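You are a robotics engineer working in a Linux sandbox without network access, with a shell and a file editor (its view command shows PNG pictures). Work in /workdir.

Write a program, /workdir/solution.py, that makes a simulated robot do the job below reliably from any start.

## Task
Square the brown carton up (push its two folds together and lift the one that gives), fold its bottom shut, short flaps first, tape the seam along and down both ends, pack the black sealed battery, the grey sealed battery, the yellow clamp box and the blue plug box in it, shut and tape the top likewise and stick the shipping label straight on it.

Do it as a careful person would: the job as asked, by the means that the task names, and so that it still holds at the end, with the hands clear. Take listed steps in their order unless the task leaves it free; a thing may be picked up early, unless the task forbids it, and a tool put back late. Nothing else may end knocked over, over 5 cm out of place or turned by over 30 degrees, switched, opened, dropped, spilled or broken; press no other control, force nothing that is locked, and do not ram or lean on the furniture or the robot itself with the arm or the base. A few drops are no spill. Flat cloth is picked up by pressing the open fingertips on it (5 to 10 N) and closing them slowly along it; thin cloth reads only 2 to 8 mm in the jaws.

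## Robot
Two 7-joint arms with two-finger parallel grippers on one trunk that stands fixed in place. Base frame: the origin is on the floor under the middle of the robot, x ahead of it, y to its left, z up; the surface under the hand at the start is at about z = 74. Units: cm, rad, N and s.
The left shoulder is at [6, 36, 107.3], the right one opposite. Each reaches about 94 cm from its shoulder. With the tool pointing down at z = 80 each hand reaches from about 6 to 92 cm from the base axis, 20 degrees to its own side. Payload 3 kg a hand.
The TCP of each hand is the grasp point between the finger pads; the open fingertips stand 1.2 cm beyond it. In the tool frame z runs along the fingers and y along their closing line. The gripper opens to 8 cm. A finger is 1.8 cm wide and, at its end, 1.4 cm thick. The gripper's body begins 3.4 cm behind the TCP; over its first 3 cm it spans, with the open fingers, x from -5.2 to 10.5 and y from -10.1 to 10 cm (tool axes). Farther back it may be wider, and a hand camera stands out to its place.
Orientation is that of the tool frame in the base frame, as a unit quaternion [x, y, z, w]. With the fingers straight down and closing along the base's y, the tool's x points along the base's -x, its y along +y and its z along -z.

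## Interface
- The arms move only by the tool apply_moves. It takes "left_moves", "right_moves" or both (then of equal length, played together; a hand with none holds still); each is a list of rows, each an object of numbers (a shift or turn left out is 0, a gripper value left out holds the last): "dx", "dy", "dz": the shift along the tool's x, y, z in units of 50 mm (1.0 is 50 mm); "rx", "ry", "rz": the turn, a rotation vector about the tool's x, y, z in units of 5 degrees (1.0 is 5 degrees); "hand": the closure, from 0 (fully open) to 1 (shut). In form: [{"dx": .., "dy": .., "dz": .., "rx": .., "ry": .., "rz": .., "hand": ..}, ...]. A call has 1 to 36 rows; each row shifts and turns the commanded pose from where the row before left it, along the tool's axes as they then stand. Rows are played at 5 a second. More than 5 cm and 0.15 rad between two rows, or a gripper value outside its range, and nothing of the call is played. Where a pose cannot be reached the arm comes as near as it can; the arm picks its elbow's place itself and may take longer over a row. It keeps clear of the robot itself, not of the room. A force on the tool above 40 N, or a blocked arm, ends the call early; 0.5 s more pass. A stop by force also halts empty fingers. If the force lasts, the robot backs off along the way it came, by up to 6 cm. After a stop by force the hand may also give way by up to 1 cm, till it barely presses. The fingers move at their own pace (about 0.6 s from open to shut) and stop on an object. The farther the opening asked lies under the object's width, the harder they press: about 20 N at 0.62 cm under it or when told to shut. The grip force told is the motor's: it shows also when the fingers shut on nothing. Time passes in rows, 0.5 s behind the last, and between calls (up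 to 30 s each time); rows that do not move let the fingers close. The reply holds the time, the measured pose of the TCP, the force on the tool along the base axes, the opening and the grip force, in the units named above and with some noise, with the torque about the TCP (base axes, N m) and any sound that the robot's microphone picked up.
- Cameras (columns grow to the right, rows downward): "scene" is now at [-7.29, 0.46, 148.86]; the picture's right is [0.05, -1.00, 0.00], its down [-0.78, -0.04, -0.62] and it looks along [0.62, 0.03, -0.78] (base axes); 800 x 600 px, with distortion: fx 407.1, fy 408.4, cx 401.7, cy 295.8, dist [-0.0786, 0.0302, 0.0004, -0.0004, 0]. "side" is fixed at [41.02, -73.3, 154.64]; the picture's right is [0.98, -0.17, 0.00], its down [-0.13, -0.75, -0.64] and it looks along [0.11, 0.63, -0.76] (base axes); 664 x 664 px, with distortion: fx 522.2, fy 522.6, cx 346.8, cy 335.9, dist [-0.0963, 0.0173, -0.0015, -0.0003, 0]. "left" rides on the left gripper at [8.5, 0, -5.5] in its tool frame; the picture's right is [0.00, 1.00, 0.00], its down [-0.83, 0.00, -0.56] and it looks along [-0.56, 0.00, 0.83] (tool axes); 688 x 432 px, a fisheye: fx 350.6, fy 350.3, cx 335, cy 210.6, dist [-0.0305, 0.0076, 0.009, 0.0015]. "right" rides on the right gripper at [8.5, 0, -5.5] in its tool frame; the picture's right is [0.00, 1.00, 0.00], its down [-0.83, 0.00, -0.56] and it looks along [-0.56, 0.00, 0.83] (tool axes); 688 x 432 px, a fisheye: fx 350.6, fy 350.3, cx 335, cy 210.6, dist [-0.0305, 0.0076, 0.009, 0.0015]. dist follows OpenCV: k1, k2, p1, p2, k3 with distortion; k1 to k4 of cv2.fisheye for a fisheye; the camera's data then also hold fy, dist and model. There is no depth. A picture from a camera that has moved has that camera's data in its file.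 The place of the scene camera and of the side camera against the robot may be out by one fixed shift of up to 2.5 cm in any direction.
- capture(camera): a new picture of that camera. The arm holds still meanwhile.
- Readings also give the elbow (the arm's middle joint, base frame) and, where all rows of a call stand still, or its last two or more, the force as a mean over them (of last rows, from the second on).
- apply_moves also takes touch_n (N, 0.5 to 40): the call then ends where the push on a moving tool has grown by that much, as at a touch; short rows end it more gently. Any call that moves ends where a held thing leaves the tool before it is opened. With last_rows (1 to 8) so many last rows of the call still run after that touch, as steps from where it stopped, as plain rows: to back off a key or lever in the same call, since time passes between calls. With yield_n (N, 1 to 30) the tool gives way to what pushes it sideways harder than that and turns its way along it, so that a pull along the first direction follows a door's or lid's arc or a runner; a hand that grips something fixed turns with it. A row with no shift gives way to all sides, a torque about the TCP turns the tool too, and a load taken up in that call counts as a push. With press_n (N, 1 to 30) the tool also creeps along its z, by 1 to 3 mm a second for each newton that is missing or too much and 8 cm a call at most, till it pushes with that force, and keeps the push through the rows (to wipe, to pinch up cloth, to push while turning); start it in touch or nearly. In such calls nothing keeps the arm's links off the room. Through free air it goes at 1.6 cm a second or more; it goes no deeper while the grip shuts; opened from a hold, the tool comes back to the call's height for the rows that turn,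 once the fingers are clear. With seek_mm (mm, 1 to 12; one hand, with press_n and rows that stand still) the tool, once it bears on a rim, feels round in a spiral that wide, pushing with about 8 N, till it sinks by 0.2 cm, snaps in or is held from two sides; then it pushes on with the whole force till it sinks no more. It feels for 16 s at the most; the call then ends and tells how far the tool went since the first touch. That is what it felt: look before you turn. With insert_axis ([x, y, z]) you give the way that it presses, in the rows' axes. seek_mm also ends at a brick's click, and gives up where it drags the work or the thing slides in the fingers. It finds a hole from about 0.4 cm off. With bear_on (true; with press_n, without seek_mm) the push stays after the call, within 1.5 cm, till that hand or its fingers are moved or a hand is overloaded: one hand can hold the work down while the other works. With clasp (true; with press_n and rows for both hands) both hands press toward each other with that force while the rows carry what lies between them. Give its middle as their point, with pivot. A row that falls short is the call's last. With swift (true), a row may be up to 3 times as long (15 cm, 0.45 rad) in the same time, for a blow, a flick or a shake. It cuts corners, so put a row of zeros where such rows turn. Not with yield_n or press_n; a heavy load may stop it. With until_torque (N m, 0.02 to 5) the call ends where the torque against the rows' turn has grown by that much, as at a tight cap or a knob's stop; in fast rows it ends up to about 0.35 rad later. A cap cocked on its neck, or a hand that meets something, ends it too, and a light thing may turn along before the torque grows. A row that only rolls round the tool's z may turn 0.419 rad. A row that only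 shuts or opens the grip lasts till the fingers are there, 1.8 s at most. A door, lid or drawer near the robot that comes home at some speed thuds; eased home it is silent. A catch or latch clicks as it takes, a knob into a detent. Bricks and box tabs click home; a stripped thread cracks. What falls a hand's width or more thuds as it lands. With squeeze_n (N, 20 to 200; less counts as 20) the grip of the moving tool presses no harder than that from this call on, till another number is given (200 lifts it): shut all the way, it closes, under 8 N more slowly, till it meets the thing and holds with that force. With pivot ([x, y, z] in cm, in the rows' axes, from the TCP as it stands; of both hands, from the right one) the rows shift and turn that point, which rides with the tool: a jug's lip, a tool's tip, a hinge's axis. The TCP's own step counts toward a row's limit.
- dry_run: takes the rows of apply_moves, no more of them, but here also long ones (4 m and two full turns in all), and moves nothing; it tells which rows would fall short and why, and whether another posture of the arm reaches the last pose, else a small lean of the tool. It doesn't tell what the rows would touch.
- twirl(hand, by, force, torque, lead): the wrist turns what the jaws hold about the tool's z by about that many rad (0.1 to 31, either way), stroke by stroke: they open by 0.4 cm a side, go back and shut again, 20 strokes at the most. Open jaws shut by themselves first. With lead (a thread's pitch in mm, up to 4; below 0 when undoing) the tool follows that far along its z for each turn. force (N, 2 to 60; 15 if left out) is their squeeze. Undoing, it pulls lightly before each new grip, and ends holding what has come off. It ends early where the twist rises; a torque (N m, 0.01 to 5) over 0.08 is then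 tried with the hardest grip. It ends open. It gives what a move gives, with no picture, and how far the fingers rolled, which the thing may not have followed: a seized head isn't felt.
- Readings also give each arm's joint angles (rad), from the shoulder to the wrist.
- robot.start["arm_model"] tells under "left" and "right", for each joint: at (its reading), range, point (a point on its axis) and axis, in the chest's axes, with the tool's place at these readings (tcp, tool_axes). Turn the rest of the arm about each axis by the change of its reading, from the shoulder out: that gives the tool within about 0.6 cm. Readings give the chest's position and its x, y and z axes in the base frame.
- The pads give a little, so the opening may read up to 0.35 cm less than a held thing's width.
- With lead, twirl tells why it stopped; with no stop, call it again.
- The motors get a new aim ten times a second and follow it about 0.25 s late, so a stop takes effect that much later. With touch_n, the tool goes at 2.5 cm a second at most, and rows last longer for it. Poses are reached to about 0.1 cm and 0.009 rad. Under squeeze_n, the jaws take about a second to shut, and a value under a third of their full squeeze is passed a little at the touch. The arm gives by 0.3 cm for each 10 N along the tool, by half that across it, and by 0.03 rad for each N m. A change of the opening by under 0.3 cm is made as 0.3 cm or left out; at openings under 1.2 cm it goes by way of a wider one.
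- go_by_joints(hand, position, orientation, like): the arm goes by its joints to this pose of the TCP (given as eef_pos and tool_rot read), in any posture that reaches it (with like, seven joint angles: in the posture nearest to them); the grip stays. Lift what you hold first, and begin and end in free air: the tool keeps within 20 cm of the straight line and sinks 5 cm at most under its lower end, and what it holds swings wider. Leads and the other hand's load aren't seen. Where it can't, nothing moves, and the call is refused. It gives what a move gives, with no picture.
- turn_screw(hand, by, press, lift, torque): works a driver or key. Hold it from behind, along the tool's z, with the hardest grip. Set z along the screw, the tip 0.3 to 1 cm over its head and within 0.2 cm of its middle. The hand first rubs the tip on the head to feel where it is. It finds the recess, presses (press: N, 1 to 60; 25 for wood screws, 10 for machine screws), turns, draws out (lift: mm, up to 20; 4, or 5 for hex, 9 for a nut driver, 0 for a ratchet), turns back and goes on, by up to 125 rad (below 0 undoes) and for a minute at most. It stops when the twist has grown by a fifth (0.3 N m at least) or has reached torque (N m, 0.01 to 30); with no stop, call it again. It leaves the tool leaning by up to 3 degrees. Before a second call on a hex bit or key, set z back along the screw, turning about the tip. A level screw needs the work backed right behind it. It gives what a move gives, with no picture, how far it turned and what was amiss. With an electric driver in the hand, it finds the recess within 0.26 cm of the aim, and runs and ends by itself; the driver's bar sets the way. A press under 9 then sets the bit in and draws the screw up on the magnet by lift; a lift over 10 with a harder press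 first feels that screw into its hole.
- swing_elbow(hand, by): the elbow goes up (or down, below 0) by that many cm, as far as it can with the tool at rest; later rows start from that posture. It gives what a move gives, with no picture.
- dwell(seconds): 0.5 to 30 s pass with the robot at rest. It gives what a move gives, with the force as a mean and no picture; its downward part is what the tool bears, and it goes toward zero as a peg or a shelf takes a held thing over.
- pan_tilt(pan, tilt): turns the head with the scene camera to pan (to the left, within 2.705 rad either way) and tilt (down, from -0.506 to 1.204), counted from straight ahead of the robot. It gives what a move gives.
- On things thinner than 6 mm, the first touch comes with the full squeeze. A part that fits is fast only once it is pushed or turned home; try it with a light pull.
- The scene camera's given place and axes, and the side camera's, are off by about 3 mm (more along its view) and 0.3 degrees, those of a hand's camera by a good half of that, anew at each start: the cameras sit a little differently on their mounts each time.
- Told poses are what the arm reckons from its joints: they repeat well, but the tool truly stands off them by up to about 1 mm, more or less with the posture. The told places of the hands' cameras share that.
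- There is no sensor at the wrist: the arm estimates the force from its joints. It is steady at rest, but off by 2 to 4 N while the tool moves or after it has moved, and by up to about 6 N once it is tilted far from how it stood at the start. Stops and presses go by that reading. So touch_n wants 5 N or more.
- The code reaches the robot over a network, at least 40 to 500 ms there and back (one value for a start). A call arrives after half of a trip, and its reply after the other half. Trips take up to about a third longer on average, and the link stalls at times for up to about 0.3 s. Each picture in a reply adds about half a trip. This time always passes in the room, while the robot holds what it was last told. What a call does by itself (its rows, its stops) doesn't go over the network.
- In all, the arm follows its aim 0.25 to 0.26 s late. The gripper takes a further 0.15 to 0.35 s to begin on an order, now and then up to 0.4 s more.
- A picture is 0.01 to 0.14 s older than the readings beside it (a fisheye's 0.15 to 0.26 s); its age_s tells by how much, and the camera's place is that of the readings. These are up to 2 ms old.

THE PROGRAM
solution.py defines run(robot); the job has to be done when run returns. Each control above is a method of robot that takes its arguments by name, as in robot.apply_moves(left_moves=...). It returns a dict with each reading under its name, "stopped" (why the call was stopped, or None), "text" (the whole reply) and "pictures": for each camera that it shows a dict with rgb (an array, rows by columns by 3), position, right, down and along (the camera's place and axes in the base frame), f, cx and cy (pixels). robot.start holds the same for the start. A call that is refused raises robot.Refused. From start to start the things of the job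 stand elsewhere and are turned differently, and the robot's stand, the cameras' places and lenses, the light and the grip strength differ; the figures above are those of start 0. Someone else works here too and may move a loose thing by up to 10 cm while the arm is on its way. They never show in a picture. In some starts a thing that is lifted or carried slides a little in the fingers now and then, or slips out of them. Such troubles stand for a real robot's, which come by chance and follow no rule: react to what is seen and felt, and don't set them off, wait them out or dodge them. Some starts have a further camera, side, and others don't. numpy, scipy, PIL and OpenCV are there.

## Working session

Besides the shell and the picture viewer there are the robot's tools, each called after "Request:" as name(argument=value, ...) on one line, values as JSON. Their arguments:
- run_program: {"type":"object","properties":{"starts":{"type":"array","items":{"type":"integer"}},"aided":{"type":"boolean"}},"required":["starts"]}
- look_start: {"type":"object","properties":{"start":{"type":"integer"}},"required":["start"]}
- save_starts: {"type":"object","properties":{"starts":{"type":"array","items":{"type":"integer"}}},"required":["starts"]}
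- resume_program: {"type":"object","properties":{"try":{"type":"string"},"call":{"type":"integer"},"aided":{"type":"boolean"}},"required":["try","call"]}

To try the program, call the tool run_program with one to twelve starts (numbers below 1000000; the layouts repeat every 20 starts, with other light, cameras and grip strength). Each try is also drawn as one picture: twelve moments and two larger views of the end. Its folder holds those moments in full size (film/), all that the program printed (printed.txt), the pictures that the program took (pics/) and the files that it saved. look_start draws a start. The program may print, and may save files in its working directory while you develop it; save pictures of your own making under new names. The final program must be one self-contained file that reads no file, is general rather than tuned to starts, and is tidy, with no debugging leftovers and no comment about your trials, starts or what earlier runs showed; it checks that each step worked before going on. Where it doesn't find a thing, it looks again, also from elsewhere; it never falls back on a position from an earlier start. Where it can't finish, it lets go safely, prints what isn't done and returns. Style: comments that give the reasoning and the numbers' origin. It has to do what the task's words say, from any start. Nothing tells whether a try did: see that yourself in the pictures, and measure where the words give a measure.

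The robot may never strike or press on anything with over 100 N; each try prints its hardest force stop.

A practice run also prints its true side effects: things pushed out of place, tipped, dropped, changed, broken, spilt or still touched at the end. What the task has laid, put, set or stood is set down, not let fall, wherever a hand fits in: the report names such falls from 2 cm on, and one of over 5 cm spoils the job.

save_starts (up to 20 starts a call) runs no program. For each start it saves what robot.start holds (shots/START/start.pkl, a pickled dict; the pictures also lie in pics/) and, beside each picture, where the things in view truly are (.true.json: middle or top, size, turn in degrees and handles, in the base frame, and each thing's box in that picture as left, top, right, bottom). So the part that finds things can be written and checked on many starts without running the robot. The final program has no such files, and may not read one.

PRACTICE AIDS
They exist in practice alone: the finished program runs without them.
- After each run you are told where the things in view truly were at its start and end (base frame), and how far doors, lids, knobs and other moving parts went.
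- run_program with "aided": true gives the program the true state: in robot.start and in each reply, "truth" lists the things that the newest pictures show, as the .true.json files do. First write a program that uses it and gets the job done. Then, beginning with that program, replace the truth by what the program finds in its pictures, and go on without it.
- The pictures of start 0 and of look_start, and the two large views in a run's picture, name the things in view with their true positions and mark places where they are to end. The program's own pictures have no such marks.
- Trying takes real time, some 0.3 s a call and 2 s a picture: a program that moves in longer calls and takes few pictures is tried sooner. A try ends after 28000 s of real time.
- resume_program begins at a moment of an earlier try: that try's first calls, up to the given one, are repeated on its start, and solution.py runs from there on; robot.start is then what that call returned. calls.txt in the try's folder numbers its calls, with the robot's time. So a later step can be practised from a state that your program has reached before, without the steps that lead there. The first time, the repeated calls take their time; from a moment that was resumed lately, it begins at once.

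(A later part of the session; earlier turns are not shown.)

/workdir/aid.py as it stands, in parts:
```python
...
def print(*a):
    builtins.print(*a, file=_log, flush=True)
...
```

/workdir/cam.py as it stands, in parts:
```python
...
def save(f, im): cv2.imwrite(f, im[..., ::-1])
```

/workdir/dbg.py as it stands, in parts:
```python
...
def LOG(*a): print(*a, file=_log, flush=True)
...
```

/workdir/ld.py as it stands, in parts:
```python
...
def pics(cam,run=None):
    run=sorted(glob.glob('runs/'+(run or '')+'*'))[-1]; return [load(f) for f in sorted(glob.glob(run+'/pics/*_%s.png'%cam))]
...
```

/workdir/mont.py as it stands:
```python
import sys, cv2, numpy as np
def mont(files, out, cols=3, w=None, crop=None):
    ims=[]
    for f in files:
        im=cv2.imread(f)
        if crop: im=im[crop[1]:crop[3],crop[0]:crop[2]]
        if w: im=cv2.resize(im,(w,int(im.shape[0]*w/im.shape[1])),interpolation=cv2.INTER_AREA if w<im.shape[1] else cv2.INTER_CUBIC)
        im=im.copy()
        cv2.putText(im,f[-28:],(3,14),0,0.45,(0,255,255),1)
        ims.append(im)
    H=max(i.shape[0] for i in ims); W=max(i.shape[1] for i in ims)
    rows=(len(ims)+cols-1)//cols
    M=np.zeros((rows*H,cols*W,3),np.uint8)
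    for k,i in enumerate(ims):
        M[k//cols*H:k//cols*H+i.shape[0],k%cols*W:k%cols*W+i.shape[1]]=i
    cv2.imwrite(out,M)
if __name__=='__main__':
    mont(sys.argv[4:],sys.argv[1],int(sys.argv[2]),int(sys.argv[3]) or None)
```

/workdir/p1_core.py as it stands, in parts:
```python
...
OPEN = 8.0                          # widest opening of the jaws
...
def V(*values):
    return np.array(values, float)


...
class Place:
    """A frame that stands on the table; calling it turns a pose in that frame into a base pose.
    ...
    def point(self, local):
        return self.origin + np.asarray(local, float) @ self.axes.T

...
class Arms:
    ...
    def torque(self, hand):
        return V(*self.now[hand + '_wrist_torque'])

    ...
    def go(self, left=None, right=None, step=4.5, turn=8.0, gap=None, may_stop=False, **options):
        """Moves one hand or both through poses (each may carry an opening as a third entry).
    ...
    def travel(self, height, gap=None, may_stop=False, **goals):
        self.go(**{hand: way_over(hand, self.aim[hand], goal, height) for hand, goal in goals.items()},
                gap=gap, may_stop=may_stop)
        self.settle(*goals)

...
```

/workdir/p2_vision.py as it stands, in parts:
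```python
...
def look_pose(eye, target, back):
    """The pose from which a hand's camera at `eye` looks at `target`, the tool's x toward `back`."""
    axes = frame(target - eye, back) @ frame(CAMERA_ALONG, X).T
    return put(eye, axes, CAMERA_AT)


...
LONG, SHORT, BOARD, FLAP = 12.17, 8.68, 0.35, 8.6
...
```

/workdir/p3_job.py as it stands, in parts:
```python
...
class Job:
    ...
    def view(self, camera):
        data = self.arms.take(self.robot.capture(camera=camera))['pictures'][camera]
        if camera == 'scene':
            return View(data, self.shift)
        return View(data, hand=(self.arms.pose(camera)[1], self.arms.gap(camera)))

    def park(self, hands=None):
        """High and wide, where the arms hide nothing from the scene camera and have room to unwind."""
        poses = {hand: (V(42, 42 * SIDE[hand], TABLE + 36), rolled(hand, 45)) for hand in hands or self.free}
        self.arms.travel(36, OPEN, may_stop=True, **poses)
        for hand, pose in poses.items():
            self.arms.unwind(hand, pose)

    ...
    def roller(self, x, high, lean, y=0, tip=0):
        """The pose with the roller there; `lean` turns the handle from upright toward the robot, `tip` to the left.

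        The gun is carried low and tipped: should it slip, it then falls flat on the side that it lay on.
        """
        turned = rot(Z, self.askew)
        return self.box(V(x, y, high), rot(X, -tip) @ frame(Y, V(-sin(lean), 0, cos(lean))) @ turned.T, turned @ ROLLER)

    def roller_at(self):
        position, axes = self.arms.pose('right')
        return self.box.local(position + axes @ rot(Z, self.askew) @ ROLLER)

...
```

```bash
cd /workdir && grep -E "snap" runs/07[25]*/log.txt | sed -E 's/ [fkrl][bt]=-?[0-9]+//g; s/B\[[^ ]* //; s/runs.0//; s/log.txt//' | cut -c1-150; ls runs/079_start13/pics | sed -n 1,200p | tr '\n' ' ' | cut -c1-900; python3 mont.py v/a.png 2 688 runs/079_start13/pics/240_right.png runs/079_start13/pics/342_right.png runs/079_start18/pics/243_left.png runs/079_start18/pics/317_left.png
```

```text
72_start0/: 475.9 run_tape:816 R[26.9,3.0,111.8] F[-1,1,-2] g2.5/20N  snap 
72_start1/: 444.0 run_tape:813 R[28.8,7.3,101.7] F[-3,1,-9] g2.2/31N Gh[-0.1,-0.0,0.0]/-1/t89 w=88 snap 
72_start1/: 970.3 run_tape:790 R[64.1,6.9,101.2] F[5,2,-10] g2.3/31N Gh[0.0,0.1,0.0]/1/t90 w=88 snap, rip, rip 
72_start1/:1002.0 run_tape:813 R[24.0,6.9,89.5] F[-3,2,-9] g2.2/30N Gh[-0.3,-0.1,-0.0]/0/t90 w=88 rip, snap, rip 
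72_start1/:1004.6 run_tape:813 R[28.3,7.0,93.4] F[-3,2,-9] g2.2/31N Gh[-0.2,-0.0,0.0]/0/t90 w=88 snap 
72_start2/: 466.2 run_tape:816 R[26.5,3.3,111.5] F[-6,1,-4] g2.5/21N Gh[-0.4,-0.7,-0.0]/-2/t89 w=88 snap 
72_start2/: 899.5 run_tape:790 R[63.9,7.3,101.1] F[-4,0,-5] g2.4/21N Gh[0.1,0.3,0.2]/9/t93 w=88 snap, rip, rip 
72_start2/: 935.7 run_tape:813 R[25.9,8.1,89.5] F[-11,1,-2] g2.4/21N Gh[-0.5,-0.4,0.2]/1/t91 w=88 rip, snap, rip 
72_start2/: 965.8 run_tape:816 R[26.7,4.1,103.2] F[-7,0,-3] g2.6/20N Gh[-0.6,-0.8,0.0]/1/t91 w=88 snap 
72_start3/: 465.3 run_tape:816 R[26.9,2.8,111.7] F[-0,0,-5] g2.5/23N Gh[-0.4,-0.7,-0.1]/0/t89 w=89 snap 
72_start3/: 885.8 run_tape:790 R[64.3,6.8,101.3] F[4,-2,-6] g2.4/23N Gh[0.0,0.2,0.1]/10/t93 w=89 snap, rip, rip 
72_start3/: 920.2 run_tape:813 R[26.1,7.0,89.5] F[-1,-1,-5] g2.4/23N Gh[-0.4,-0.5,-0.0]/1/t91 w=89 rip, snap, rip 
72_start3/: 948.7 run_tape:816 R[26.8,3.0,103.3] F[2,1,-5] g2.5/23N Gh[-0.4,-0.7,-0.0]/1/t91 w=89 snap 
72_start4/: 460.9 run_tape:813 R[30.3,7.5,102.3] F[-7,-2,-8] g2.2/42N Gh[-0.1,-0.1,0.0]/-1/t90 w=89 snap 
72_start6/: 451.1 run_tape:813 R[30.1,6.9,101.8] F[-4,0,-6] g2.3/24N Gh[-0.4,-0.2,0.1]/3/t91 w=88 snap 
72_start6/: 878.5 run_tape:790 R[65.3,7.5,101.2] F[4,1,-7] g2.2/24N Gh[0.1,0.0,0.1]/6/t91 w=88 snap, rip, rip 
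72_start6/: 911.2 run_tape:813 R[25.2,7.5,89.5] F[-7,0,-3] g2.2/23N Gh[-0.2,-0.2,0.2]/1/t91 w=88 rip, snap, rip 
72_start6/: 916.1 run_tape:813 R[30.9,7.6,94.4] F[-11,2,-3] g2.3/24N Gh[-0.2,-0.1,0.1]/1/t91 w=88 snap 
75_start0/: 444.7 run_tape:834 R[28.8,7.5,101.7] F[-2,1,0] g2.4/20N Gh[-0.5,-0.4,0.1]/2/t91 w=88 snap 
75_start0/: 588.8 run_tape:834 R[29.1,7.4,101.8] F[-3,2,-1] g2.4/20N Gh[-0.4,-0.3,-0.1]/0/t90 w=88 snap 
75_start0/: 720.8 run_tape:823 R[32.0,6.7,107.9] F[-0,1,4] g2.3/19N Gh[-0.3,0.1,0.1]/3/t92 w=88 snap 
75_start10/: 448.6 run_tape:839 L[49.9,28.7,101.9] F[4,-1,-0] g8.0 R[62.7,-16.8,109.2] F[-1,-1,-4] g2.2/20N Gh[-0.6,-0.1,0.0]/-1/t90 w=88 snap 
75_start10/: 594.5 run_tape:839 L[50.0,28.6,101.8] F[5,-1,2] g8.0 R[62.8,-16.9,109.2] F[-0,-2,-4] g2.2/21N Gh[-0.5,-0.2,-0.0]/0/t90 w=88 snap 
75_start11/: 491.9 run_tape:834 R[30.5,7.2,102.4] F[-3,-4,-4] g2.2/34N Gh[-0.1,-0.2,0.1]/-1/t90 w=88 snap 
75_start11/: 937.0 run_tape:805 R[65.6,7.3,101.0] F[2,-5,-4] g2.2/33N Gh[-0.0,-0.1,-0.0]/2/t90 w=88 snap, rip, rip 
75_start11/: 970.2 run_tape:834 R[25.1,7.0,89.6] F[-8,-4,-2] g2.2/33N  rip, snap, rip 
75_start11/: 974.3 run_tape:834 R[30.0,7.0,93.9] F[-5,-4,-3] g2.2/34N Gh[-0.0,-0.2,-0.0]/1/t90 w=88 snap 
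75_start7/: 438.4 run_tape:834 R[28.9,7.1,101.8] F[-1,-2,-1] g2.4/22N  snap 
75_start7/: 870.5 run_tape:805 R[63.3,7.5,101.3] F[6,-2,-1] g2.4/22N Gh[0.0,0.2,0.2]/10/t93 w=88 snap, rip, rip 
75_start7/: 905.6 run_tape:834 R[24.0,7.4,89.6] F[-2,-2,1] g2.3/21N  rip, snap, rip 
75_start7/: 925.5 run_tape:837 R[25.4,3.4,103.1] F[4,-2,-2] g2.3/22N Gh[-0.4,-0.4,0.2]/3/t91 w=88 snap 
75_start8/: 416.2 run_tape:834 R[30.0,7.4,102.3] F[-1,-1,-5] g2.2/42N Gh[-0.0,-0.2,0.0]/-1/t89 w=88 snap 
75_start8/: 807.6 run_tape:805 R[65.7,7.2,101.1] F[6,-2,-5] g2.2/42N Gh[0.1,-0.1,0.2]/9/t92 w=88 snap, rip, rip 
75_start8/: 836.9 run_tape:834 R[25.0,7.2,89.7] F[-5,0,-4] g2.2/42N Gh[0.0,-0.0,0.2]/2/t91 w=88 rip, snap, rip 
75_start8/: 840.2 run_tape:834 R[29.8,7.2,93.9] F[-2,-2,-6] g2.2/41N Gh[0.1,-0.1,0.2]/2/t91 w=88 snap 
75_start9/: 424.6 run_tape:834 R[29.6,8.4,101.8] F[-2,-1,-2] g2.4/20N Gh[-0.5,-0.4,0.0]/0/t90 w=88 snap 
75_start9/: 893.9 run_tape:805 R[63.9,7.8,101.3] F[4,-1,-3] g2.4/20N Gh[0.1,0.3,0.2]/13/t94 w=88 snap, rip, rip 
75_start9/: 928.2 return_gun:732 R[47.1,-26.8,94.9] F[-1,-0,-1] g2.2/20N Gh[-0.3,-0.1,0.2]/5/t92 w=88 snap 
75_start9/:1003.1 run_tape:805 R[64.0,7.8,101.1] F[4,-0,-3] g2.4/21N Gh[0.1,0.2,0.1]/12/t93 w=88 snap, rip 
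75_start9/:1036.1 return_gun:732 R[47.0,-26.8,94.9] F[1,0,-3] g2.2/21N Gh[-0.3,-0.1,0.2]/5/t92 w=88 snap 
000_left.json 000_left.png 000_right.json 000_right.png 000_scene.json 000_scene.png 000_side.json 000_side.png 003_scene.json 003_scene.png 005_left.json 005_left.png 006_right.json 006_right.png 010_left.json 010_left.png 025_left.json 025_left.png 040_left.json 040_left.png 055_left.json 055_left.png 069_left.json 069_left.png 070_right.json 070_right.png 079_left.json 079_left.png 081_right.json 081_right.png 097_left.json 097_left.png 098_right.json 098_right.png 114_left.json 114_left.png 115_right.json 115_right.png 132_left.json 132_left.png 133_right.json 133_right.png 163_left.json 163_left.png 164_right.json 164_right.png 169_right.json 169_right.png 179_right.json 179_right.png 212_right.json 212_right.png 236_left.json 236_left.png 237_right.json 237_right.png 239_left.json 239_left.png 240_right.json 240_right.png 249_left.json 249_left.png 250_right.json 250_right.png 252_
```

View /workdir/v/a.png

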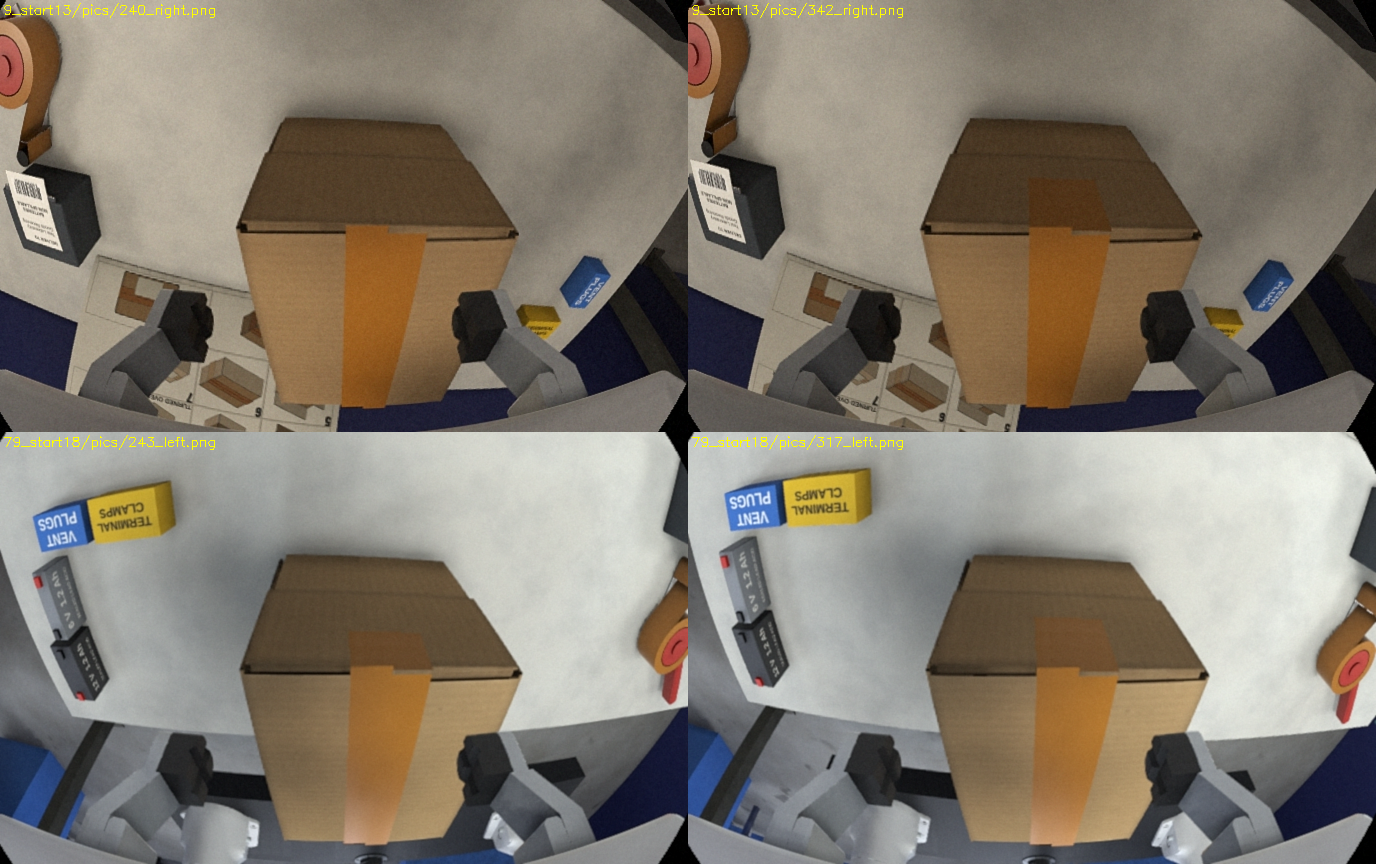

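```bash
cd /workdir && for s in 15 18; do echo "## $s"; ./lq 079_start$s 150 | awk '/STEP 4/{f=1} /STEP 5/{f=0} f' | grep -E "run_tape|feel|handle_angle" | sed -E 's/ w=8.//; s/np.True_|array//g' | head -${N:-48} | tail -n +6; done
```

```text
## 15
 375.3 run_tape:880 R[67.8,7.3,103.5] F[2,-4,-4] g2.2/35N Gh[-0.0,-0.1,0.0]/16/t92
 376.3 feel:855 R[67.5,7.3,103.6] F[2,-5,-4] g2.2/36N Gh[-0.1,-0.1,0.1]/12/t92
 377.3 feel:855 R[67.2,7.2,103.6] F[3,-5,-5] g2.2/35N Gh[-0.1,-0.1,0.0]/12/t92
 378.2 feel:855 R[67.0,7.2,103.5] F[2,-6,-4] g2.2/35N Gh[-0.0,-0.1,0.0]/12/t92
 379.2 feel:855 R[66.7,7.2,103.6] F[2,-6,-4] g2.2/35N Gh[-0.0,-0.1,0.1]/12/t92
 380.2 feel:855 R[66.4,7.2,103.6] F[4,-6,-4] g2.2/36N
 381.2 feel:855 R[66.2,7.3,103.6] F[7,-6,-5] g2.2/36N Gh[-0.0,-0.1,0.1]/11/t92
       > feel (([13.58,  0.  , 12.32]), , ([ 1.392e+01, -1.000e-02,  1.235e+01]))
 382.2 run_tape:887 R[66.2,7.3,103.6] F[6,-6,-6] g2.2/36N Gh[0.0,-0.1,0.1]/11/t92
 383.4 feel:855 R[65.8,7.2,103.6] F[9,-6,-5] g2.2/36N Gh[-0.1,-0.0,0.0]/10/t92
 384.4 feel:855 R[65.6,7.2,103.6] F[8,-5,-4] g2.2/35N Gh[-0.0,-0.0,0.0]/9/t92
       > feel (([12.86,  0.  , 12.32]), , ([13.62, -0.1 , 12.31]))
 387.1 run_tape:889 R[65.5,7.2,109.5] F[7,-6,-5] g2.2/36N Gh[0.0,-0.0,0.0]/9/t92 rip, rip
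 389.3 run_tape:895 R[64.5,7.3,111.9] F[2,-5,-6] g2.2/35N Gh[-0.0,-0.1,0.1]/13/t92
 390.3 feel:855 R[64.5,7.3,111.5] F[2,-5,-5] g2.2/35N Gh[-0.1,-0.1,0.1]/13/t92
 391.2 feel:855 R[64.5,7.3,111.3] F[2,-6,-1] g2.2/36N Gh[-0.1,-0.0,0.1]/12/t92 rip
 392.2 feel:855 R[64.5,7.3,111.3] F[3,-6,5] g2.2/35N Gh[-0.1,-0.1,0.1]/12/t92
       > feel (([12.02,  0.  , 19.79]), , ([12.06, -0.04, 20.04]))
 395.6 run_tape:898 R[56.0,7.5,111.4] F[2,-5,6] g2.2/35N  rip, rip
 398.8 run_tape:901 L[49.9,13.8,97.7] F[-0,2,-1] g8.0 Gh[-0.1,-0.0,0.1]/13/t92
 400.4 run_tape:903 L[49.8,13.9,94.6] F[-1,1,-1] g8.0
 402.1 run_tape:904 L[49.9,13.3,94.3] F[-6,4,16] g7.9 Gh[-0.0,-0.1,0.1]/10/t92
 410.1 run_tape:907 R[32.2,8.0,107.7] F[1,-5,2] g2.2/36N Gh[0.0,0.0,0.1]/1/t91 rip, rip, rip, rip
 414.5 run_tape:907 R[23.7,8.2,101.3] F[1,-4,-4] g2.2/35N Gh[-0.0,-0.0,0.1]/1/t91 rip
 415.7 feel:855 R[24.1,8.2,101.3] F[1,-5,-3] g2.2/35N Gh[0.0,-0.1,0.1]/1/t91
 416.9 feel:855 R[24.6,8.2,101.3] F[-2,-5,-5] g2.2/35N Gh[-0.1,-0.1,0.1]/1/t91
 417.9 feel:855 R[24.8,8.2,101.3] F[-5,-4,-5] g2.2/36N Gh[-0.0,-0.1,0.1]/0/t91 rip
 418.9 feel:855 R[25.0,8.2,101.2] F[-6,-4,-4] g2.2/36N Gh[-0.1,-0.1,0.1]/0/t91
 419.9 feel:855 R[25.1,8.2,101.2] F[-7,-5,-5] g2.2/36N
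       > feel (([-12.31,   0.  ,  17.32]), , ([-12.79,   0.12,  16.89]))
       > handle_angle -0.2
 422.5 run_tape:918 R[25.7,8.2,96.9] F[-1,-4,-4] g2.2/35N Gh[-0.1,-0.2,0.0]/0/t91 rip
 425.1 run_tape:918 R[29.9,8.1,100.8] F[-8,-4,-1] g2.2/36N Gh[-0.1,-0.2,0.1]/0/t90
 426.4 run_tape:918 R[30.3,8.1,101.3] F[-7,-3,-1] g2.2/36N Gh[-0.1,-0.2,-0.0]/0/t91
 427.4 run_tape:918 R[30.8,8.0,101.7] F[-2,-6,-4] g2.2/36N
 428.4 run_tape:918 R[31.0,8.1,102.0] F[2,-6,-7] g2.2/36N Gh[-0.1,-0.1,-0.0]/1/t91
 429.4 run_tape:918 R[30.4,8.0,102.2] F[0,-5,-6] g2.2/36N Gh[-0.1,-0.2,0.0]/1/t91
 432.4 run_tape:918 R[25.7,8.1,96.5] F[-3,-5,-3] g2.2/35N Gh[-0.1,-0.2,0.0]/0/t91
 435.0 run_tape:918 R[29.8,8.1,100.5] F[-9,-5,-1] g2.2/36N Gh[-0.1,-0.1,0.1]/0/t91
 436.1 run_tape:918 R[30.2,8.1,101.0] F[-9,-4,0] g2.2/35N Gh[-0.1,-0.2,0.1]/0/t91
 437.1 run_tape:918 R[30.6,8.0,101.4] F[-3,-3,-1] g2.2/35N Gh[-0.1,-0.1,0.0]/0/t91
 438.0 run_tape:918 R[30.9,8.0,101.7] F[-1,-6,-5] g2.2/35N Gh[-0.0,-0.2,-0.0]/0/t91
 439.0 run_tape:918 R[30.4,8.0,101.8] F[1,-5,-5] g2.2/36N Gh[-0.0,-0.1,0.0]/0/t91
## 18
 376.5 run_tape:880 R[68.0,7.0,103.7] F[1,1,-4] g2.2/44N Gh[-0.1,-0.2,0.0]/-5/t90
 378.1 feel:855 R[67.6,6.9,103.6] F[0,0,-4] g2.2/44N Gh[-0.0,-0.1,-0.0]/-5/t90
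 378.9 feel:855 R[67.2,6.9,103.6] F[1,0,-4] g2.2/43N Gh[-0.1,-0.2,-0.0]/-4/t90
 379.8 feel:855 R[67.0,6.9,103.6] F[0,0,-4] g2.2/43N Gh[-0.0,-0.2,0.0]/-4/t90
 380.8 feel:855 R[66.7,6.9,103.5] F[0,0,-4] g2.2/44N Gh[-0.1,-0.1,0.1]/-4/t90
 381.6 feel:855 R[66.5,6.9,103.6] F[2,-0,-3] g2.2/44N Gh[-0.1,-0.2,-0.0]/-4/t90
       > feel (([13.71,  0.  , 12.32]), , ([14.  , -0.08, 12.31]))
 382.4 run_tape:887 R[66.5,6.9,103.6] F[2,-0,-3] g2.2/43N Gh[-0.1,-0.2,0.1]/-4/t90
 383.5 feel:855 R[66.1,6.8,103.6] F[6,-0,-4] g2.2/44N Gh[-0.1,-0.1,0.0]/-4/t90
       > feel (([13.19,  0.  , 12.32]), , ([13.96, -0.13, 12.35]))
 386.1 run_tape:889 R[66.1,6.9,109.6] F[5,0,-4] g2.2/44N Gh[-0.1,-0.2,0.1]/-4/t90 rip
 388.1 run_tape:895 R[64.8,7.0,111.8] F[0,0,-3] g2.2/44N Gh[-0.0,-0.1,0.0]/-4/t90
 389.0 feel:855 R[64.8,7.0,111.5] F[0,0,-3] g2.2/44N Gh[-0.1,-0.1,0.0]/-4/t90
 389.9 feel:855 R[64.8,7.0,111.4] F[-1,0,1] g2.2/43N  rip
 390.7 feel:855 R[64.8,7.0,111.4] F[-0,-0,5] g2.2/44N Gh[-0.1,-0.1,-0.0]/-3/t90
       > feel (([12.1 ,  0.  , 19.88]), , ([ 1.215e+01, -1.000e-02,  2.009e+01]))
 394.0 run_tape:898 R[56.3,7.3,111.3] F[2,0,5] g2.2/43N Gh[-0.0,-0.2,0.0]/-4/t90 rip, rip
 396.8 run_tape:901 L[50.1,13.8,97.7] F[-3,-1,-0] g8.0 Gh[-0.0,-0.1,0.0]/-3/t90
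 398.2 run_tape:903 L[50.2,13.8,94.6] F[-3,-0,1] g8.0
 399.9 run_tape:904 L[50.2,13.2,94.3] F[-5,4,15] g8.0 Gh[-0.1,-0.1,0.0]/-6/t89
 407.7 run_tape:907 R[32.5,8.2,107.8] F[1,-0,9] g2.2/43N Gh[0.0,-0.2,0.1]/-2/t90 rip, rip, rip, rip
 412.0 run_tape:907 R[24.0,8.4,101.3] F[-0,0,-3] g2.2/44N Gh[-0.0,-0.2,0.0]/-2/t90 rip
 413.0 feel:855 R[24.5,8.3,101.3] F[-0,-0,-4] g2.2/43N Gh[0.0,-0.1,-0.0]/-2/t90
 414.1 feel:855 R[24.8,8.4,101.3] F[-6,0,-3] g2.2/44N Gh[-0.0,-0.2,0.0]/-2/t90 rip
 415.0 feel:855 R[25.0,8.4,101.3] F[-7,0,-3] g2.2/44N Gh[-0.0,-0.1,-0.0]/-2/t90 rip
       > feel (([-12.75,   0.  ,  17.32]), , ([-13.14,   0.11,  16.94]))
       > handle_angle 0.9
 417.3 run_tape:918 R[25.3,8.3,96.9] F[-5,-0,-2] g2.2/43N Gh[0.0,-0.1,0.0]/-2/t90 rip
 419.7 run_tape:918 R[29.6,8.2,100.7] F[-5,-1,-4] g2.2/44N Gh[0.0,-0.1,-0.0]/-2/t90
 420.8 run_tape:918 R[30.1,8.2,101.2] F[-4,-0,-3] g2.2/43N Gh[-0.1,-0.1,0.0]/-2/t90 snap
 422.6 run_tape:921 R[28.3,5.9,102.7] F[-0,1,-4] g2.2/44N Gh[-0.0,-0.1,0.0]/-16/t80
 425.0 run_tape:923 L[50.1,25.1,101.7] F[-2,-2,-1] g8.0 R[33.6,-3.7,95.4] F[-0,-0,-2] g2.2/43N Gh[-0.0,-0.1,0.0]/-41/t40
 492.5 run_tape:875 L[45.1,7.5,101.3] F[-1,-1,1] g8.0 Gh[-0.0,-0.1,0.0]/35/t0
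 495.0 run_tape:876 L[45.0,7.5,94.7] F[-2,-0,2] g8.0 Gh[-0.0,-0.1,0.0]/35/t0
 496.6 run_tape:877 L[45.1,7.0,94.3] F[-7,1,17] g8.0 Gh[-0.1,-0.1,0.0]/35/t0
       > handle_angle -0.3
 499.7 run_tape:879 R[53.7,-48.8,86.9] F[0,0,-4] g2.2/44N Gh[-0.0,-0.1,0.0]/56/t2
 506.5 run_tape:880 R[68.4,8.1,103.6] F[0,2,-3] g2.2/44N Gh[-0.1,-0.1,0.0]/-1/t90
 507.7 feel:855 R[68.0,8.0,103.6] F[1,1,-5] g2.2/44N Gh[-0.1,-0.2,0.0]/-1/t90
 508.9 feel:855 R[67.6,8.0,103.7] F[0,-1,-4] g2.2/44N Gh[-0.1,-0.1,0.1]/-1/t90
 509.9 feel:855 R[67.3,8.0,103.6] F[0,0,-3] g2.2/43N Gh[-0.1,-0.1,0.0]/-1/t90
 511.0 feel:855 R[66.9,8.0,103.6] F[1,0,-3] g2.2/43N
 511.8 feel:855 R[66.7,8.0,103.6] F[5,1,-4] g2.2/44N Gh[-0.1,-0.1,-0.1]/-1/t90
```

```bash
cd /workdir && ls runs/079_start15/pics | grep side | head -3; ls runs/079_start13/pics | grep side | head -3; awk '$2>417 && $2<423' runs/079_start15/calls.txt | cut -c1-100;  awk '$2>403 && $2<407' runs/079_start13/calls.txt | cut -c1-100; grep -n "see_box" runs/079_start15/log.txt | head -4;  grep -n "see_box" runs/079_start13/log.txt | head -4; ls runs/079_start15/film; python3 - <<'E'
import json
for s in (15,13):
  for l in open('/workdir/runs/079_start%d/pics.jsonl'%s):
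    d=json.loads(l)
    if 'handle' in d['at']: print(d['t'],d['state']['box'],d['state']['gun'],d['state']['askew'])
E
```

```text
000_side.json
000_side.png
000_side.json
000_side.png
172 417.9 s apply_moves
173 418.9 s apply_moves
174 419.9 s apply_moves
175 420.1 s capture
176 422.5 s apply_moves
174 403.6 s apply_moves
175 404.5 s apply_moves
176 404.7 s capture
177 406.9 s apply_moves
116:       > see_box ((51.8, 10.1, 91.8 deg), array([-1.,  1.,  2.,  1.]), 'B[51.7,10.3,92.1]/-89 w=87')
134:       > see_box ((52.1, 7.1, -0.4 deg), array([ -0., -33.,   1.,  -1.]), 'B[52.4,6.9,92.1]/180 kb=-34 w=86')
162:       > see_box ((51.7, 7.6, -1.2 deg), array([54., 51., 89., 89.]), 'B[51.9,7.5,92.1]/179 fb=53 ft=2 kb=51 w=88')
237:       > see_box ((52.2, 7.6, 1.6 deg), array([88., 89., 90., 90.]), 'B[52.5,7.3,92.1]/-179 kt=2 w=87')
114:       > see_box ((51.7, 13.4, 90.7 deg), array([-1.,  0.,  4.,  1.]), 'B[51.7,13.4,92.1]/-90 w=88')
132:       > see_box ((51.8, 7.3, -1.4 deg), array([  3., -34.,  -0.,  -1.]), 'B[52.1,7.0,92.1]/-180 kb=-34 w=88')
160:       > see_box ((51.5, 7.4, -0.2 deg), array([55., 51., 89., 89.]), 'B[51.7,7.3,92.1]/180 fb=53 ft=2 kb=50 w=88')
237:       > see_box ((56.1, 7.5, 13.6 deg), array([86., 88., 90., 90.]), 'B[56.4,7.7,92.1]/-166 w=87')
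00_0s.png
01_40s.png
02_78s.png
03_106s.png
04_165s.png
05_239s.png
06_339s.png
07_468s.png
08_636s.png
09_745s.png
10_876s.png
11_994s.png
None ['#P', 51.74328214074238, 7.554976797804981, -1.1612450432925132, 1] ['#P', 44.76380065596845, -46.54753763251515, 31.410167972499227, 1] 0.0
None ['#P', 51.74328214074238, 7.554976797804981, -1.1612450432925132, 1] ['#P', 44.76380065596845, -46.54753763251515, 31.410167972499227, 1] 0.0
None ['#P', 51.91087186055656, 7.358284361820931, 0.15084276651631667, 1] ['#P', 44.72001140183187, -46.78267644764033, 30.88569475571233, 1] 0.14213525763186333
None ['#P', 51.91087186055656, 7.358284361820931, 0.15084276651631667, 1] ['#P', 44.72001140183187, -46.78267644764033, 30.88569475571233, 1] 0.0
None ['#P', 51.519313650737246, 7.389236787018621, -0.18343230637487493, 1] ['#P', 39.23347413015096, -40.85851308062312, 34.59823607416774, 1] 0.0
None ['#P', 51.519313650737246, 7.389236787018621, -0.18343230637487493, 1] ['#P', 39.23347413015096, -40.85851308062312, 34.59823607416774, 1] 0.0
None ['#P', 56.18030242353285, 7.616842691201207, 13.289603848737615, 1] ['#P', 39.16527537126806, -41.06099059243317, 34.0829055882838, 1] 0.602439194646397
None ['#P', 56.18030242353285, 7.616842691201207, 13.289603848737615, 1] ['#P', 39.16527537126806, -41.06099059243317, 34.0829055882838, 1] 0.0
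None ['#P', 51.81590016253042, 7.433088398743317, -0.030883885500384643, 1] ['#P', 39.29976294582528, -41.109462206530736, 34.14624835659619, 1] 0.1530143807531235
None ['#P', 51.81590016253042, 7.433088398743317, -0.030883885500384643, 1] ['#P', 39.29976294582528, -41.109462206530736, 34.14624835659619, 1] 0.0
```

```bash
cd /workdir && cat > x2.py <<'E'
def experiment(j,a):
    j.box=Place(51.743,7.555,-1.161); j.askew=0.0
    top=j.crease+1.5*BOARD; x=-12.31; sag=2*top-1.5-16.89
    def g(off,depth,lean,pic=False):
        a.go(right=j.roller(x-off,sag-depth,lean),step=0.7,turn=3)
        LOG('STEP',off,depth,lean,np.round(j.roller_at()-(x-off,0,sag-depth),2),np.round(a.torque('right'),2),a.heard)
        if pic: j.robot.capture(camera='side')
        return 'snap' in a.heard
    g(0,7,62,True); g(0,7,50); g(0,7,46); g(0,7,43,True)
    for o,d,l in ((0,7,41),(0,7,39),(0,7,37),(0.5,7,37),(0.5,7.5,37),(0.5,8,37),(0.5,7,37),(0.5,6,37),(0.5,5,37)):
        if g(o,d,l,(o,d,l)==(0.5,7,37)): break
E
./mk x=x2.py 079_start15 4
```

```text
try 079_start15 call 132
```

Request:
resume_program(try="079_start15", call=175, aided=true)

```text
start 15: the program ran to its end; ended at 439 s after 17 calls; force stops 0; side effects: pk carton front bottom is still touched; pk gun is still touched; picture: runs/080_start15/film.png
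truly, at the start (base frame, cm): brown carton middle [46.3, 2.1, 74.2], turned -61.0 degrees; black sealed battery middle [42.8, 24.6, 76.9], turned -86.0 degrees; brown carton inside top [42.4, 0.0, 82.8], turned -61.0 degrees; grey sealed battery middle [62.0, 25.5, 76.9], turned -92.0 degrees; yellow clamp box middle [71.5, 12.0, 76.0], turned 63.0 degrees; blue plug box middle [52.3, 36.7, 76.2], turned 149.0 degrees; shipping label middle [67.6, -39.8, 81.5], turned -93.0 degrees; brown carton back wall middle [54.5, -12.7, 75.2], turned to 178.0 degrees (shut 90.0, open 0.0); brown carton back top flap middle [62.8, -8.2, 75.2], turned to 0.0 degrees (shut 90.0, open 0.0); brown carton right wall middle [56.3, -15.8, 74.5], turned to 2.0 degrees (shut 90.0, open 0.0); brown carton right top flap middle [64.1, -11.4, 74.5], turned to -0.0 degrees (shut 90.0, open 0.0); brown carton back bottom flap middle [46.3, -17.3, 75.2], turned to 0.0 degrees (shut 90.0, open 0.0); brown carton right bottom flap middle [48.4, -20.2, 74.5], turned to -0.0 degrees (shut 90.0, open 0.0); brown carton front top flap middle [54.5, 6.7, 74.2], turned to 0.0 degrees (shut 90.0, open 0.0); brown carton left wall middle [44.6, 5.2, 74.9], turned to 2.0 degrees (shut 90.0, open 0.0); brown carton left top flap middle [52.5, 9.6, 74.9], turned to 0.0 degrees (shut 90.0, open 0.0)
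truly, at the end (base frame, cm): brown carton middle [52.2, 16.8, 87.6], turned -175.0 degrees; black sealed battery middle [58.2, 46.0, 76.9], turned 0.0 degrees; brown carton inside top [53.0, 8.2, 92.1], turned -175.0 degrees; grey sealed battery middle [69.1, 41.9, 76.9], turned -90.0 degrees; yellow clamp box middle [48.1, 46.0, 76.0], turned 180.0 degrees; blue plug box middle [70.9, 31.9, 76.2], turned 90.0 degrees; shipping label middle [67.6, -39.8, 81.5], turned -93.0 degrees; brown carton front bottom flap middle [52.6, 12.5, 92.7], turned to 90.3 degrees (shut 90.0, open 0.0); red tape gun middle [34.5, 7.9, 102.5], turned 2.0 degrees; brown carton right bottom flap middle [44.9, 7.2, 92.3], turned to 90.0 degrees (shut 90.0, open 0.0); brown carton back bottom flap middle [52.8, 3.8, 92.7], turned to 90.1 degrees (shut 90.0, open 0.0); brown carton left bottom flap middle [60.5, 9.0, 92.3], turned to 90.0 degrees (shut 90.0, open 0.0); brown carton right wall middle [40.5, 7.0, 87.6], turned to 87.8 degrees (shut 90.0, open 0.0); brown carton back wall middle [53.2, -0.5, 87.6], turned to 92.2 degrees (shut 90.0, open 0.0); brown carton left wall middle [64.8, 9.3, 87.6], turned to 87.8 degrees (shut 90.0, open 0.0); brown carton front top flap middle [52.2, 16.9, 78.3], turned to -1.9 degrees (shut 90.0, open 0.0)
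truly, parts that move: brown carton back wall turns from 90 (shut) to 0 (open) degrees: 178 at the start, 45.4 to 178 on the way, 92.2 at the end; brown carton back top flap turns from 90 (shut) to 0 (open) degrees: 0 at the start, -0.5 to 3.6 on the way, -0.2 at the end; brown carton right wall turns from 90 (shut) to 0 (open) degrees: 2 at the start, 2 to 134.6 on the way, 87.8 at the end; brown carton right top flap turns from 90 (shut) to 0 (open) degrees: -0 at the start, -0 to -0 on the way, -0 at the end; brown carton back bottom flap turns from 90 (shut) to 0 (open) degrees: 0 at the start, -63.7 to 90.3 on the way, 90.1 at the end; brown carton right bottom flap turns from 90 (shut) to 0 (open) degrees: -0 at the start, -0.1 to 115.5 on the way, 90 at the end; brown carton front top flap turns from 90 (shut) to 0 (open) degrees: 0 at the start, -2.2 to 2.9 on the way, -1.9 at the end; brown carton left wall turns from 90 (shut) to 0 (open) degrees: 2 at the start, 2 to 134.6 on the way, 87.8 at the end
```

```bash
cd /workdir && ./lq 080 170 | cut -c1-150; ls runs/080_start15/pics; python3 - <<'E'
from PIL import Image
import glob
fs=sorted(glob.glob('/workdir/runs/080_start15/pics/*side.png'))[-3:]
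o=Image.new('RGB',(1500,600))
for i,f in enumerate(fs):
    o.paste(Image.open(f).crop((190,100,390,340)).resize((500,600),Image.LANCZOS),(500*i,0))
o.save('/workdir/v/a.png')
E
```

```text
 423.1 g:1254 R[26.0,8.1,97.0] F[-6,-5,-4] g2.2/35N w=87 rip
STEP 0 7 62 [ 0.1  -0.08  0.06] [0.15 1.09 0.56]  rip
 425.5 g:1254 R[28.6,8.0,99.6] F[-2,-7,-6] g2.2/36N
STEP 0 7 50 [ 0.28 -0.19  0.13] [0.33 0.72 0.4 ]
 426.7 g:1254 R[29.6,8.0,100.4] F[-3,-5,-4] g2.2/36N
STEP 0 7 46 [ 0.34 -0.11  0.13] [0.07 0.81 0.2 ]
 427.9 g:1254 R[30.1,8.0,101.0] F[-8,-5,0] g2.2/36N w=87 snap
STEP 0 7 43 [0.13 0.06 0.27] [0.14 0.74 0.26]  snap
 429.3 g:1254 R[30.6,8.0,101.4] F[-12,-6,-1] g2.2/36N w=87
STEP 0 7 41 [0.   0.04 0.3 ] [0.19 0.88 0.4 ]
 430.3 g:1254 R[31.0,8.0,101.7] F[-12,-4,1] g2.3/35N w=87
STEP 0 7 39 [-0.16  0.08  0.29] [0.26 0.92 0.49]
 431.2 g:1254 R[31.5,8.0,102.1] F[-14,-7,7] g2.3/36N w=87
STEP 0 7 37 [-0.14  0.23  0.42] [0.03 1.03 0.51]
 432.2 g:1254 R[31.4,8.0,102.0] F[-3,-5,-0] g2.3/36N
STEP 0.5 7 37 [0.39 0.1  0.38] [0.02 0.55 0.43]
 433.6 g:1254 R[31.2,8.0,101.6] F[-9,-5,2] g2.3/36N
STEP 0.5 7.5 37 [0.16 0.21 0.46] [0.32 0.61 0.52]
 434.6 g:1254 R[31.0,8.0,101.2] F[-13,-5,5] g2.3/35N
STEP 0.5 8 37 [-0.09  0.29  0.54] [0.42 0.83 0.59]
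 435.8 g:1254 R[31.4,8.0,102.0] F[-5,-6,-2] g2.3/35N
STEP 0.5 7 37 [0.34 0.05 0.34] [0.15 0.43 0.34]
 437.4 g:1254 R[31.5,7.9,102.9] F[2,-5,-4] g2.3/36N
STEP 0.5 6 37 [ 0.58 -0.12  0.3 ] [0.09 0.39 0.29]
 438.5 g:1254 R[31.5,7.9,103.9] F[1,-4,-6] g2.3/35N
STEP 0.5 5 37 [ 0.57 -0.13  0.32] [0.28 0.17 0.03]
213_right.json
213_right.png
215_side.json
215_side.png
219_side.json
219_side.png
224_side.json
224_side.png
229_side.json
229_side.png
```

View /workdir/v/a.png

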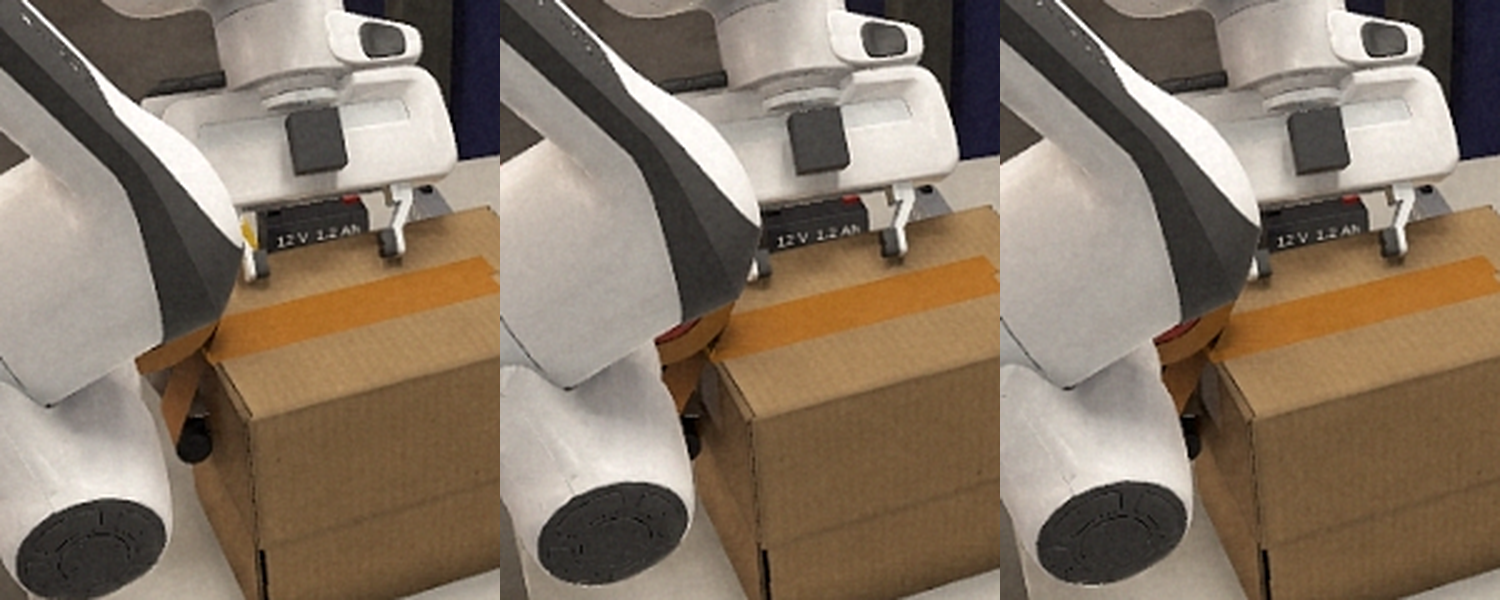

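```bash
cd /workdir && ls -t v | head -40 | tr '\n' ' '; cat > x2.py <<'E'
def experiment(j,a):
    L=j.leaflet
    j.park()
    for y in (10,-10):
        c=L.point((7.8,y,13.2))
        a.travel(30,OPEN,right=look_pose(c+V(-24,0,14),c,Z)); j.view('right')
E
./mk x=x2.py 079_start15 1
```

```text
a.png p3_old.py p1_old.py b.png all.png try 079_start15 call 4
```

Request:
resume_program(try="079_start15", call=4)

```text
start 15: the program ran to its end; ended at 21 s after 5 calls; force stops 0; side effects: none; picture: runs/081_start15/film.png
truly, at the start (base frame, cm): brown carton middle [46.3, 2.1, 74.2], turned -61.0 degrees; black sealed battery middle [42.8, 24.6, 76.9], turned -86.0 degrees; brown carton inside top [42.4, 0.0, 82.8], turned -61.0 degrees; grey sealed battery middle [62.0, 25.5, 76.9], turned -92.0 degrees; yellow clamp box middle [71.5, 12.0, 76.0], turned 63.0 degrees; blue plug box middle [52.3, 36.7, 76.2], turned 149.0 degrees; shipping label middle [67.6, -39.8, 81.5], turned -93.0 degrees; brown carton back wall middle [54.5, -12.7, 75.2], turned to 178.0 degrees (shut 90.0, open 0.0); brown carton back top flap middle [62.8, -8.2, 75.2], turned to 0.0 degrees (shut 90.0, open 0.0); brown carton right wall middle [56.3, -15.8, 74.5], turned to 2.0 degrees (shut 90.0, open 0.0); brown carton right top flap middle [64.1, -11.4, 74.5], turned to -0.0 degrees (shut 90.0, open 0.0); brown carton back bottom flap middle [46.3, -17.3, 75.2], turned to 0.0 degrees (shut 90.0, open 0.0); brown carton right bottom flap middle [48.4, -20.2, 74.5], turned to -0.0 degrees (shut 90.0, open 0.0); brown carton front top flap middle [54.5, 6.7, 74.2], turned to 0.0 degrees (shut 90.0, open 0.0); brown carton left wall middle [44.6,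 5.2, 74.9], turned to 2.0 degrees (shut 90.0, open 0.0); brown carton left top flap middle [52.5, 9.6, 74.9], turned to 0.0 degrees (shut 90.0, open 0.0)
truly, at the end (base frame, cm): brown carton middle [46.3, 2.1, 74.2], turned -61.0 degrees; black sealed battery middle [42.8, 24.6, 76.9], turned -86.0 degrees; brown carton inside top [42.4, 0.0, 82.8], turned -61.0 degrees; grey sealed battery middle [62.0, 25.5, 76.9], turned -92.0 degrees; yellow clamp box middle [71.5, 12.0, 76.0], turned 63.0 degrees; blue plug box middle [52.3, 36.7, 76.2], turned 149.0 degrees; shipping label middle [67.6, -39.8, 81.5], turned -93.0 degrees; brown carton right top flap middle [64.1, -11.4, 74.5], turned to -0.0 degrees (shut 90.0, open 0.0); brown carton back top flap middle [62.8, -8.2, 75.2], turned to 0.0 degrees (shut 90.0, open 0.0); brown carton right wall middle [56.3, -15.8, 74.5], turned to 2.0 degrees (shut 90.0, open 0.0); brown carton back wall middle [54.5, -12.7, 75.2], turned to 178.0 degrees (shut 90.0, open 0.0); carton leaflet middle [90.7, -10.6, 87.3], turned -95.0 degrees; label feeder middle [70.2, -39.9, 77.7], turned -93.0 degrees; brown carton right bottom flap middle [48.4, -20.2, 74.5], turned to -0.0 degrees (shut 90.0, open 0.0); brown carton back bottom flap middle [46.3, -17.3, 75.2], turned to 0.0 degrees (shut 90.0, open 0.0); brown carton front top flap middle [54.5, 6.7, 74.2], turned to 0.0 degrees (shut 90.0, open 0.0)
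truly, parts that move: brown carton back wall turns from 90 (shut) to 0 (open) degrees: 178 at the start, 178 to 178 on the way, 178 at the end; brown carton back top flap turns from 90 (shut) to 0 (open) degrees: 0 at the start, 0 to 0 on the way, 0 at the end; brown carton right wall turns from 90 (shut) to 0 (open) degrees: 2 at the start, 2 to 2 on the way, 2 at the end; brown carton right top flap turns from 90 (shut) to 0 (open) degrees: -0 at the start, -0 to -0 on the way, -0 at the end; brown carton back bottom flap turns from 90 (shut) to 0 (open) degrees: 0 at the start, 0 to 0 on the way, 0 at the end; brown carton right bottom flap turns from 90 (shut) to 0 (open) degrees: -0 at the start, -0 to -0 on the way, -0 at the end; brown carton front top flap turns from 90 (shut) to 0 (open) degrees: 0 at the start, 0 to 0 on the way, 0 at the end; brown carton left wall turns from 90 (shut) to 0 (open) degrees: 2 at the start, 2 to 2 on the way, 2 at the end
```

```bash
cd /workdir && ls runs/081*/pics; python3 mont.py v/a.png 2 800 $(ls runs/081*/pics/*right.png | tail -2)
```

```text
009_right.json
009_right.png
011_right.json
011_right.png
```

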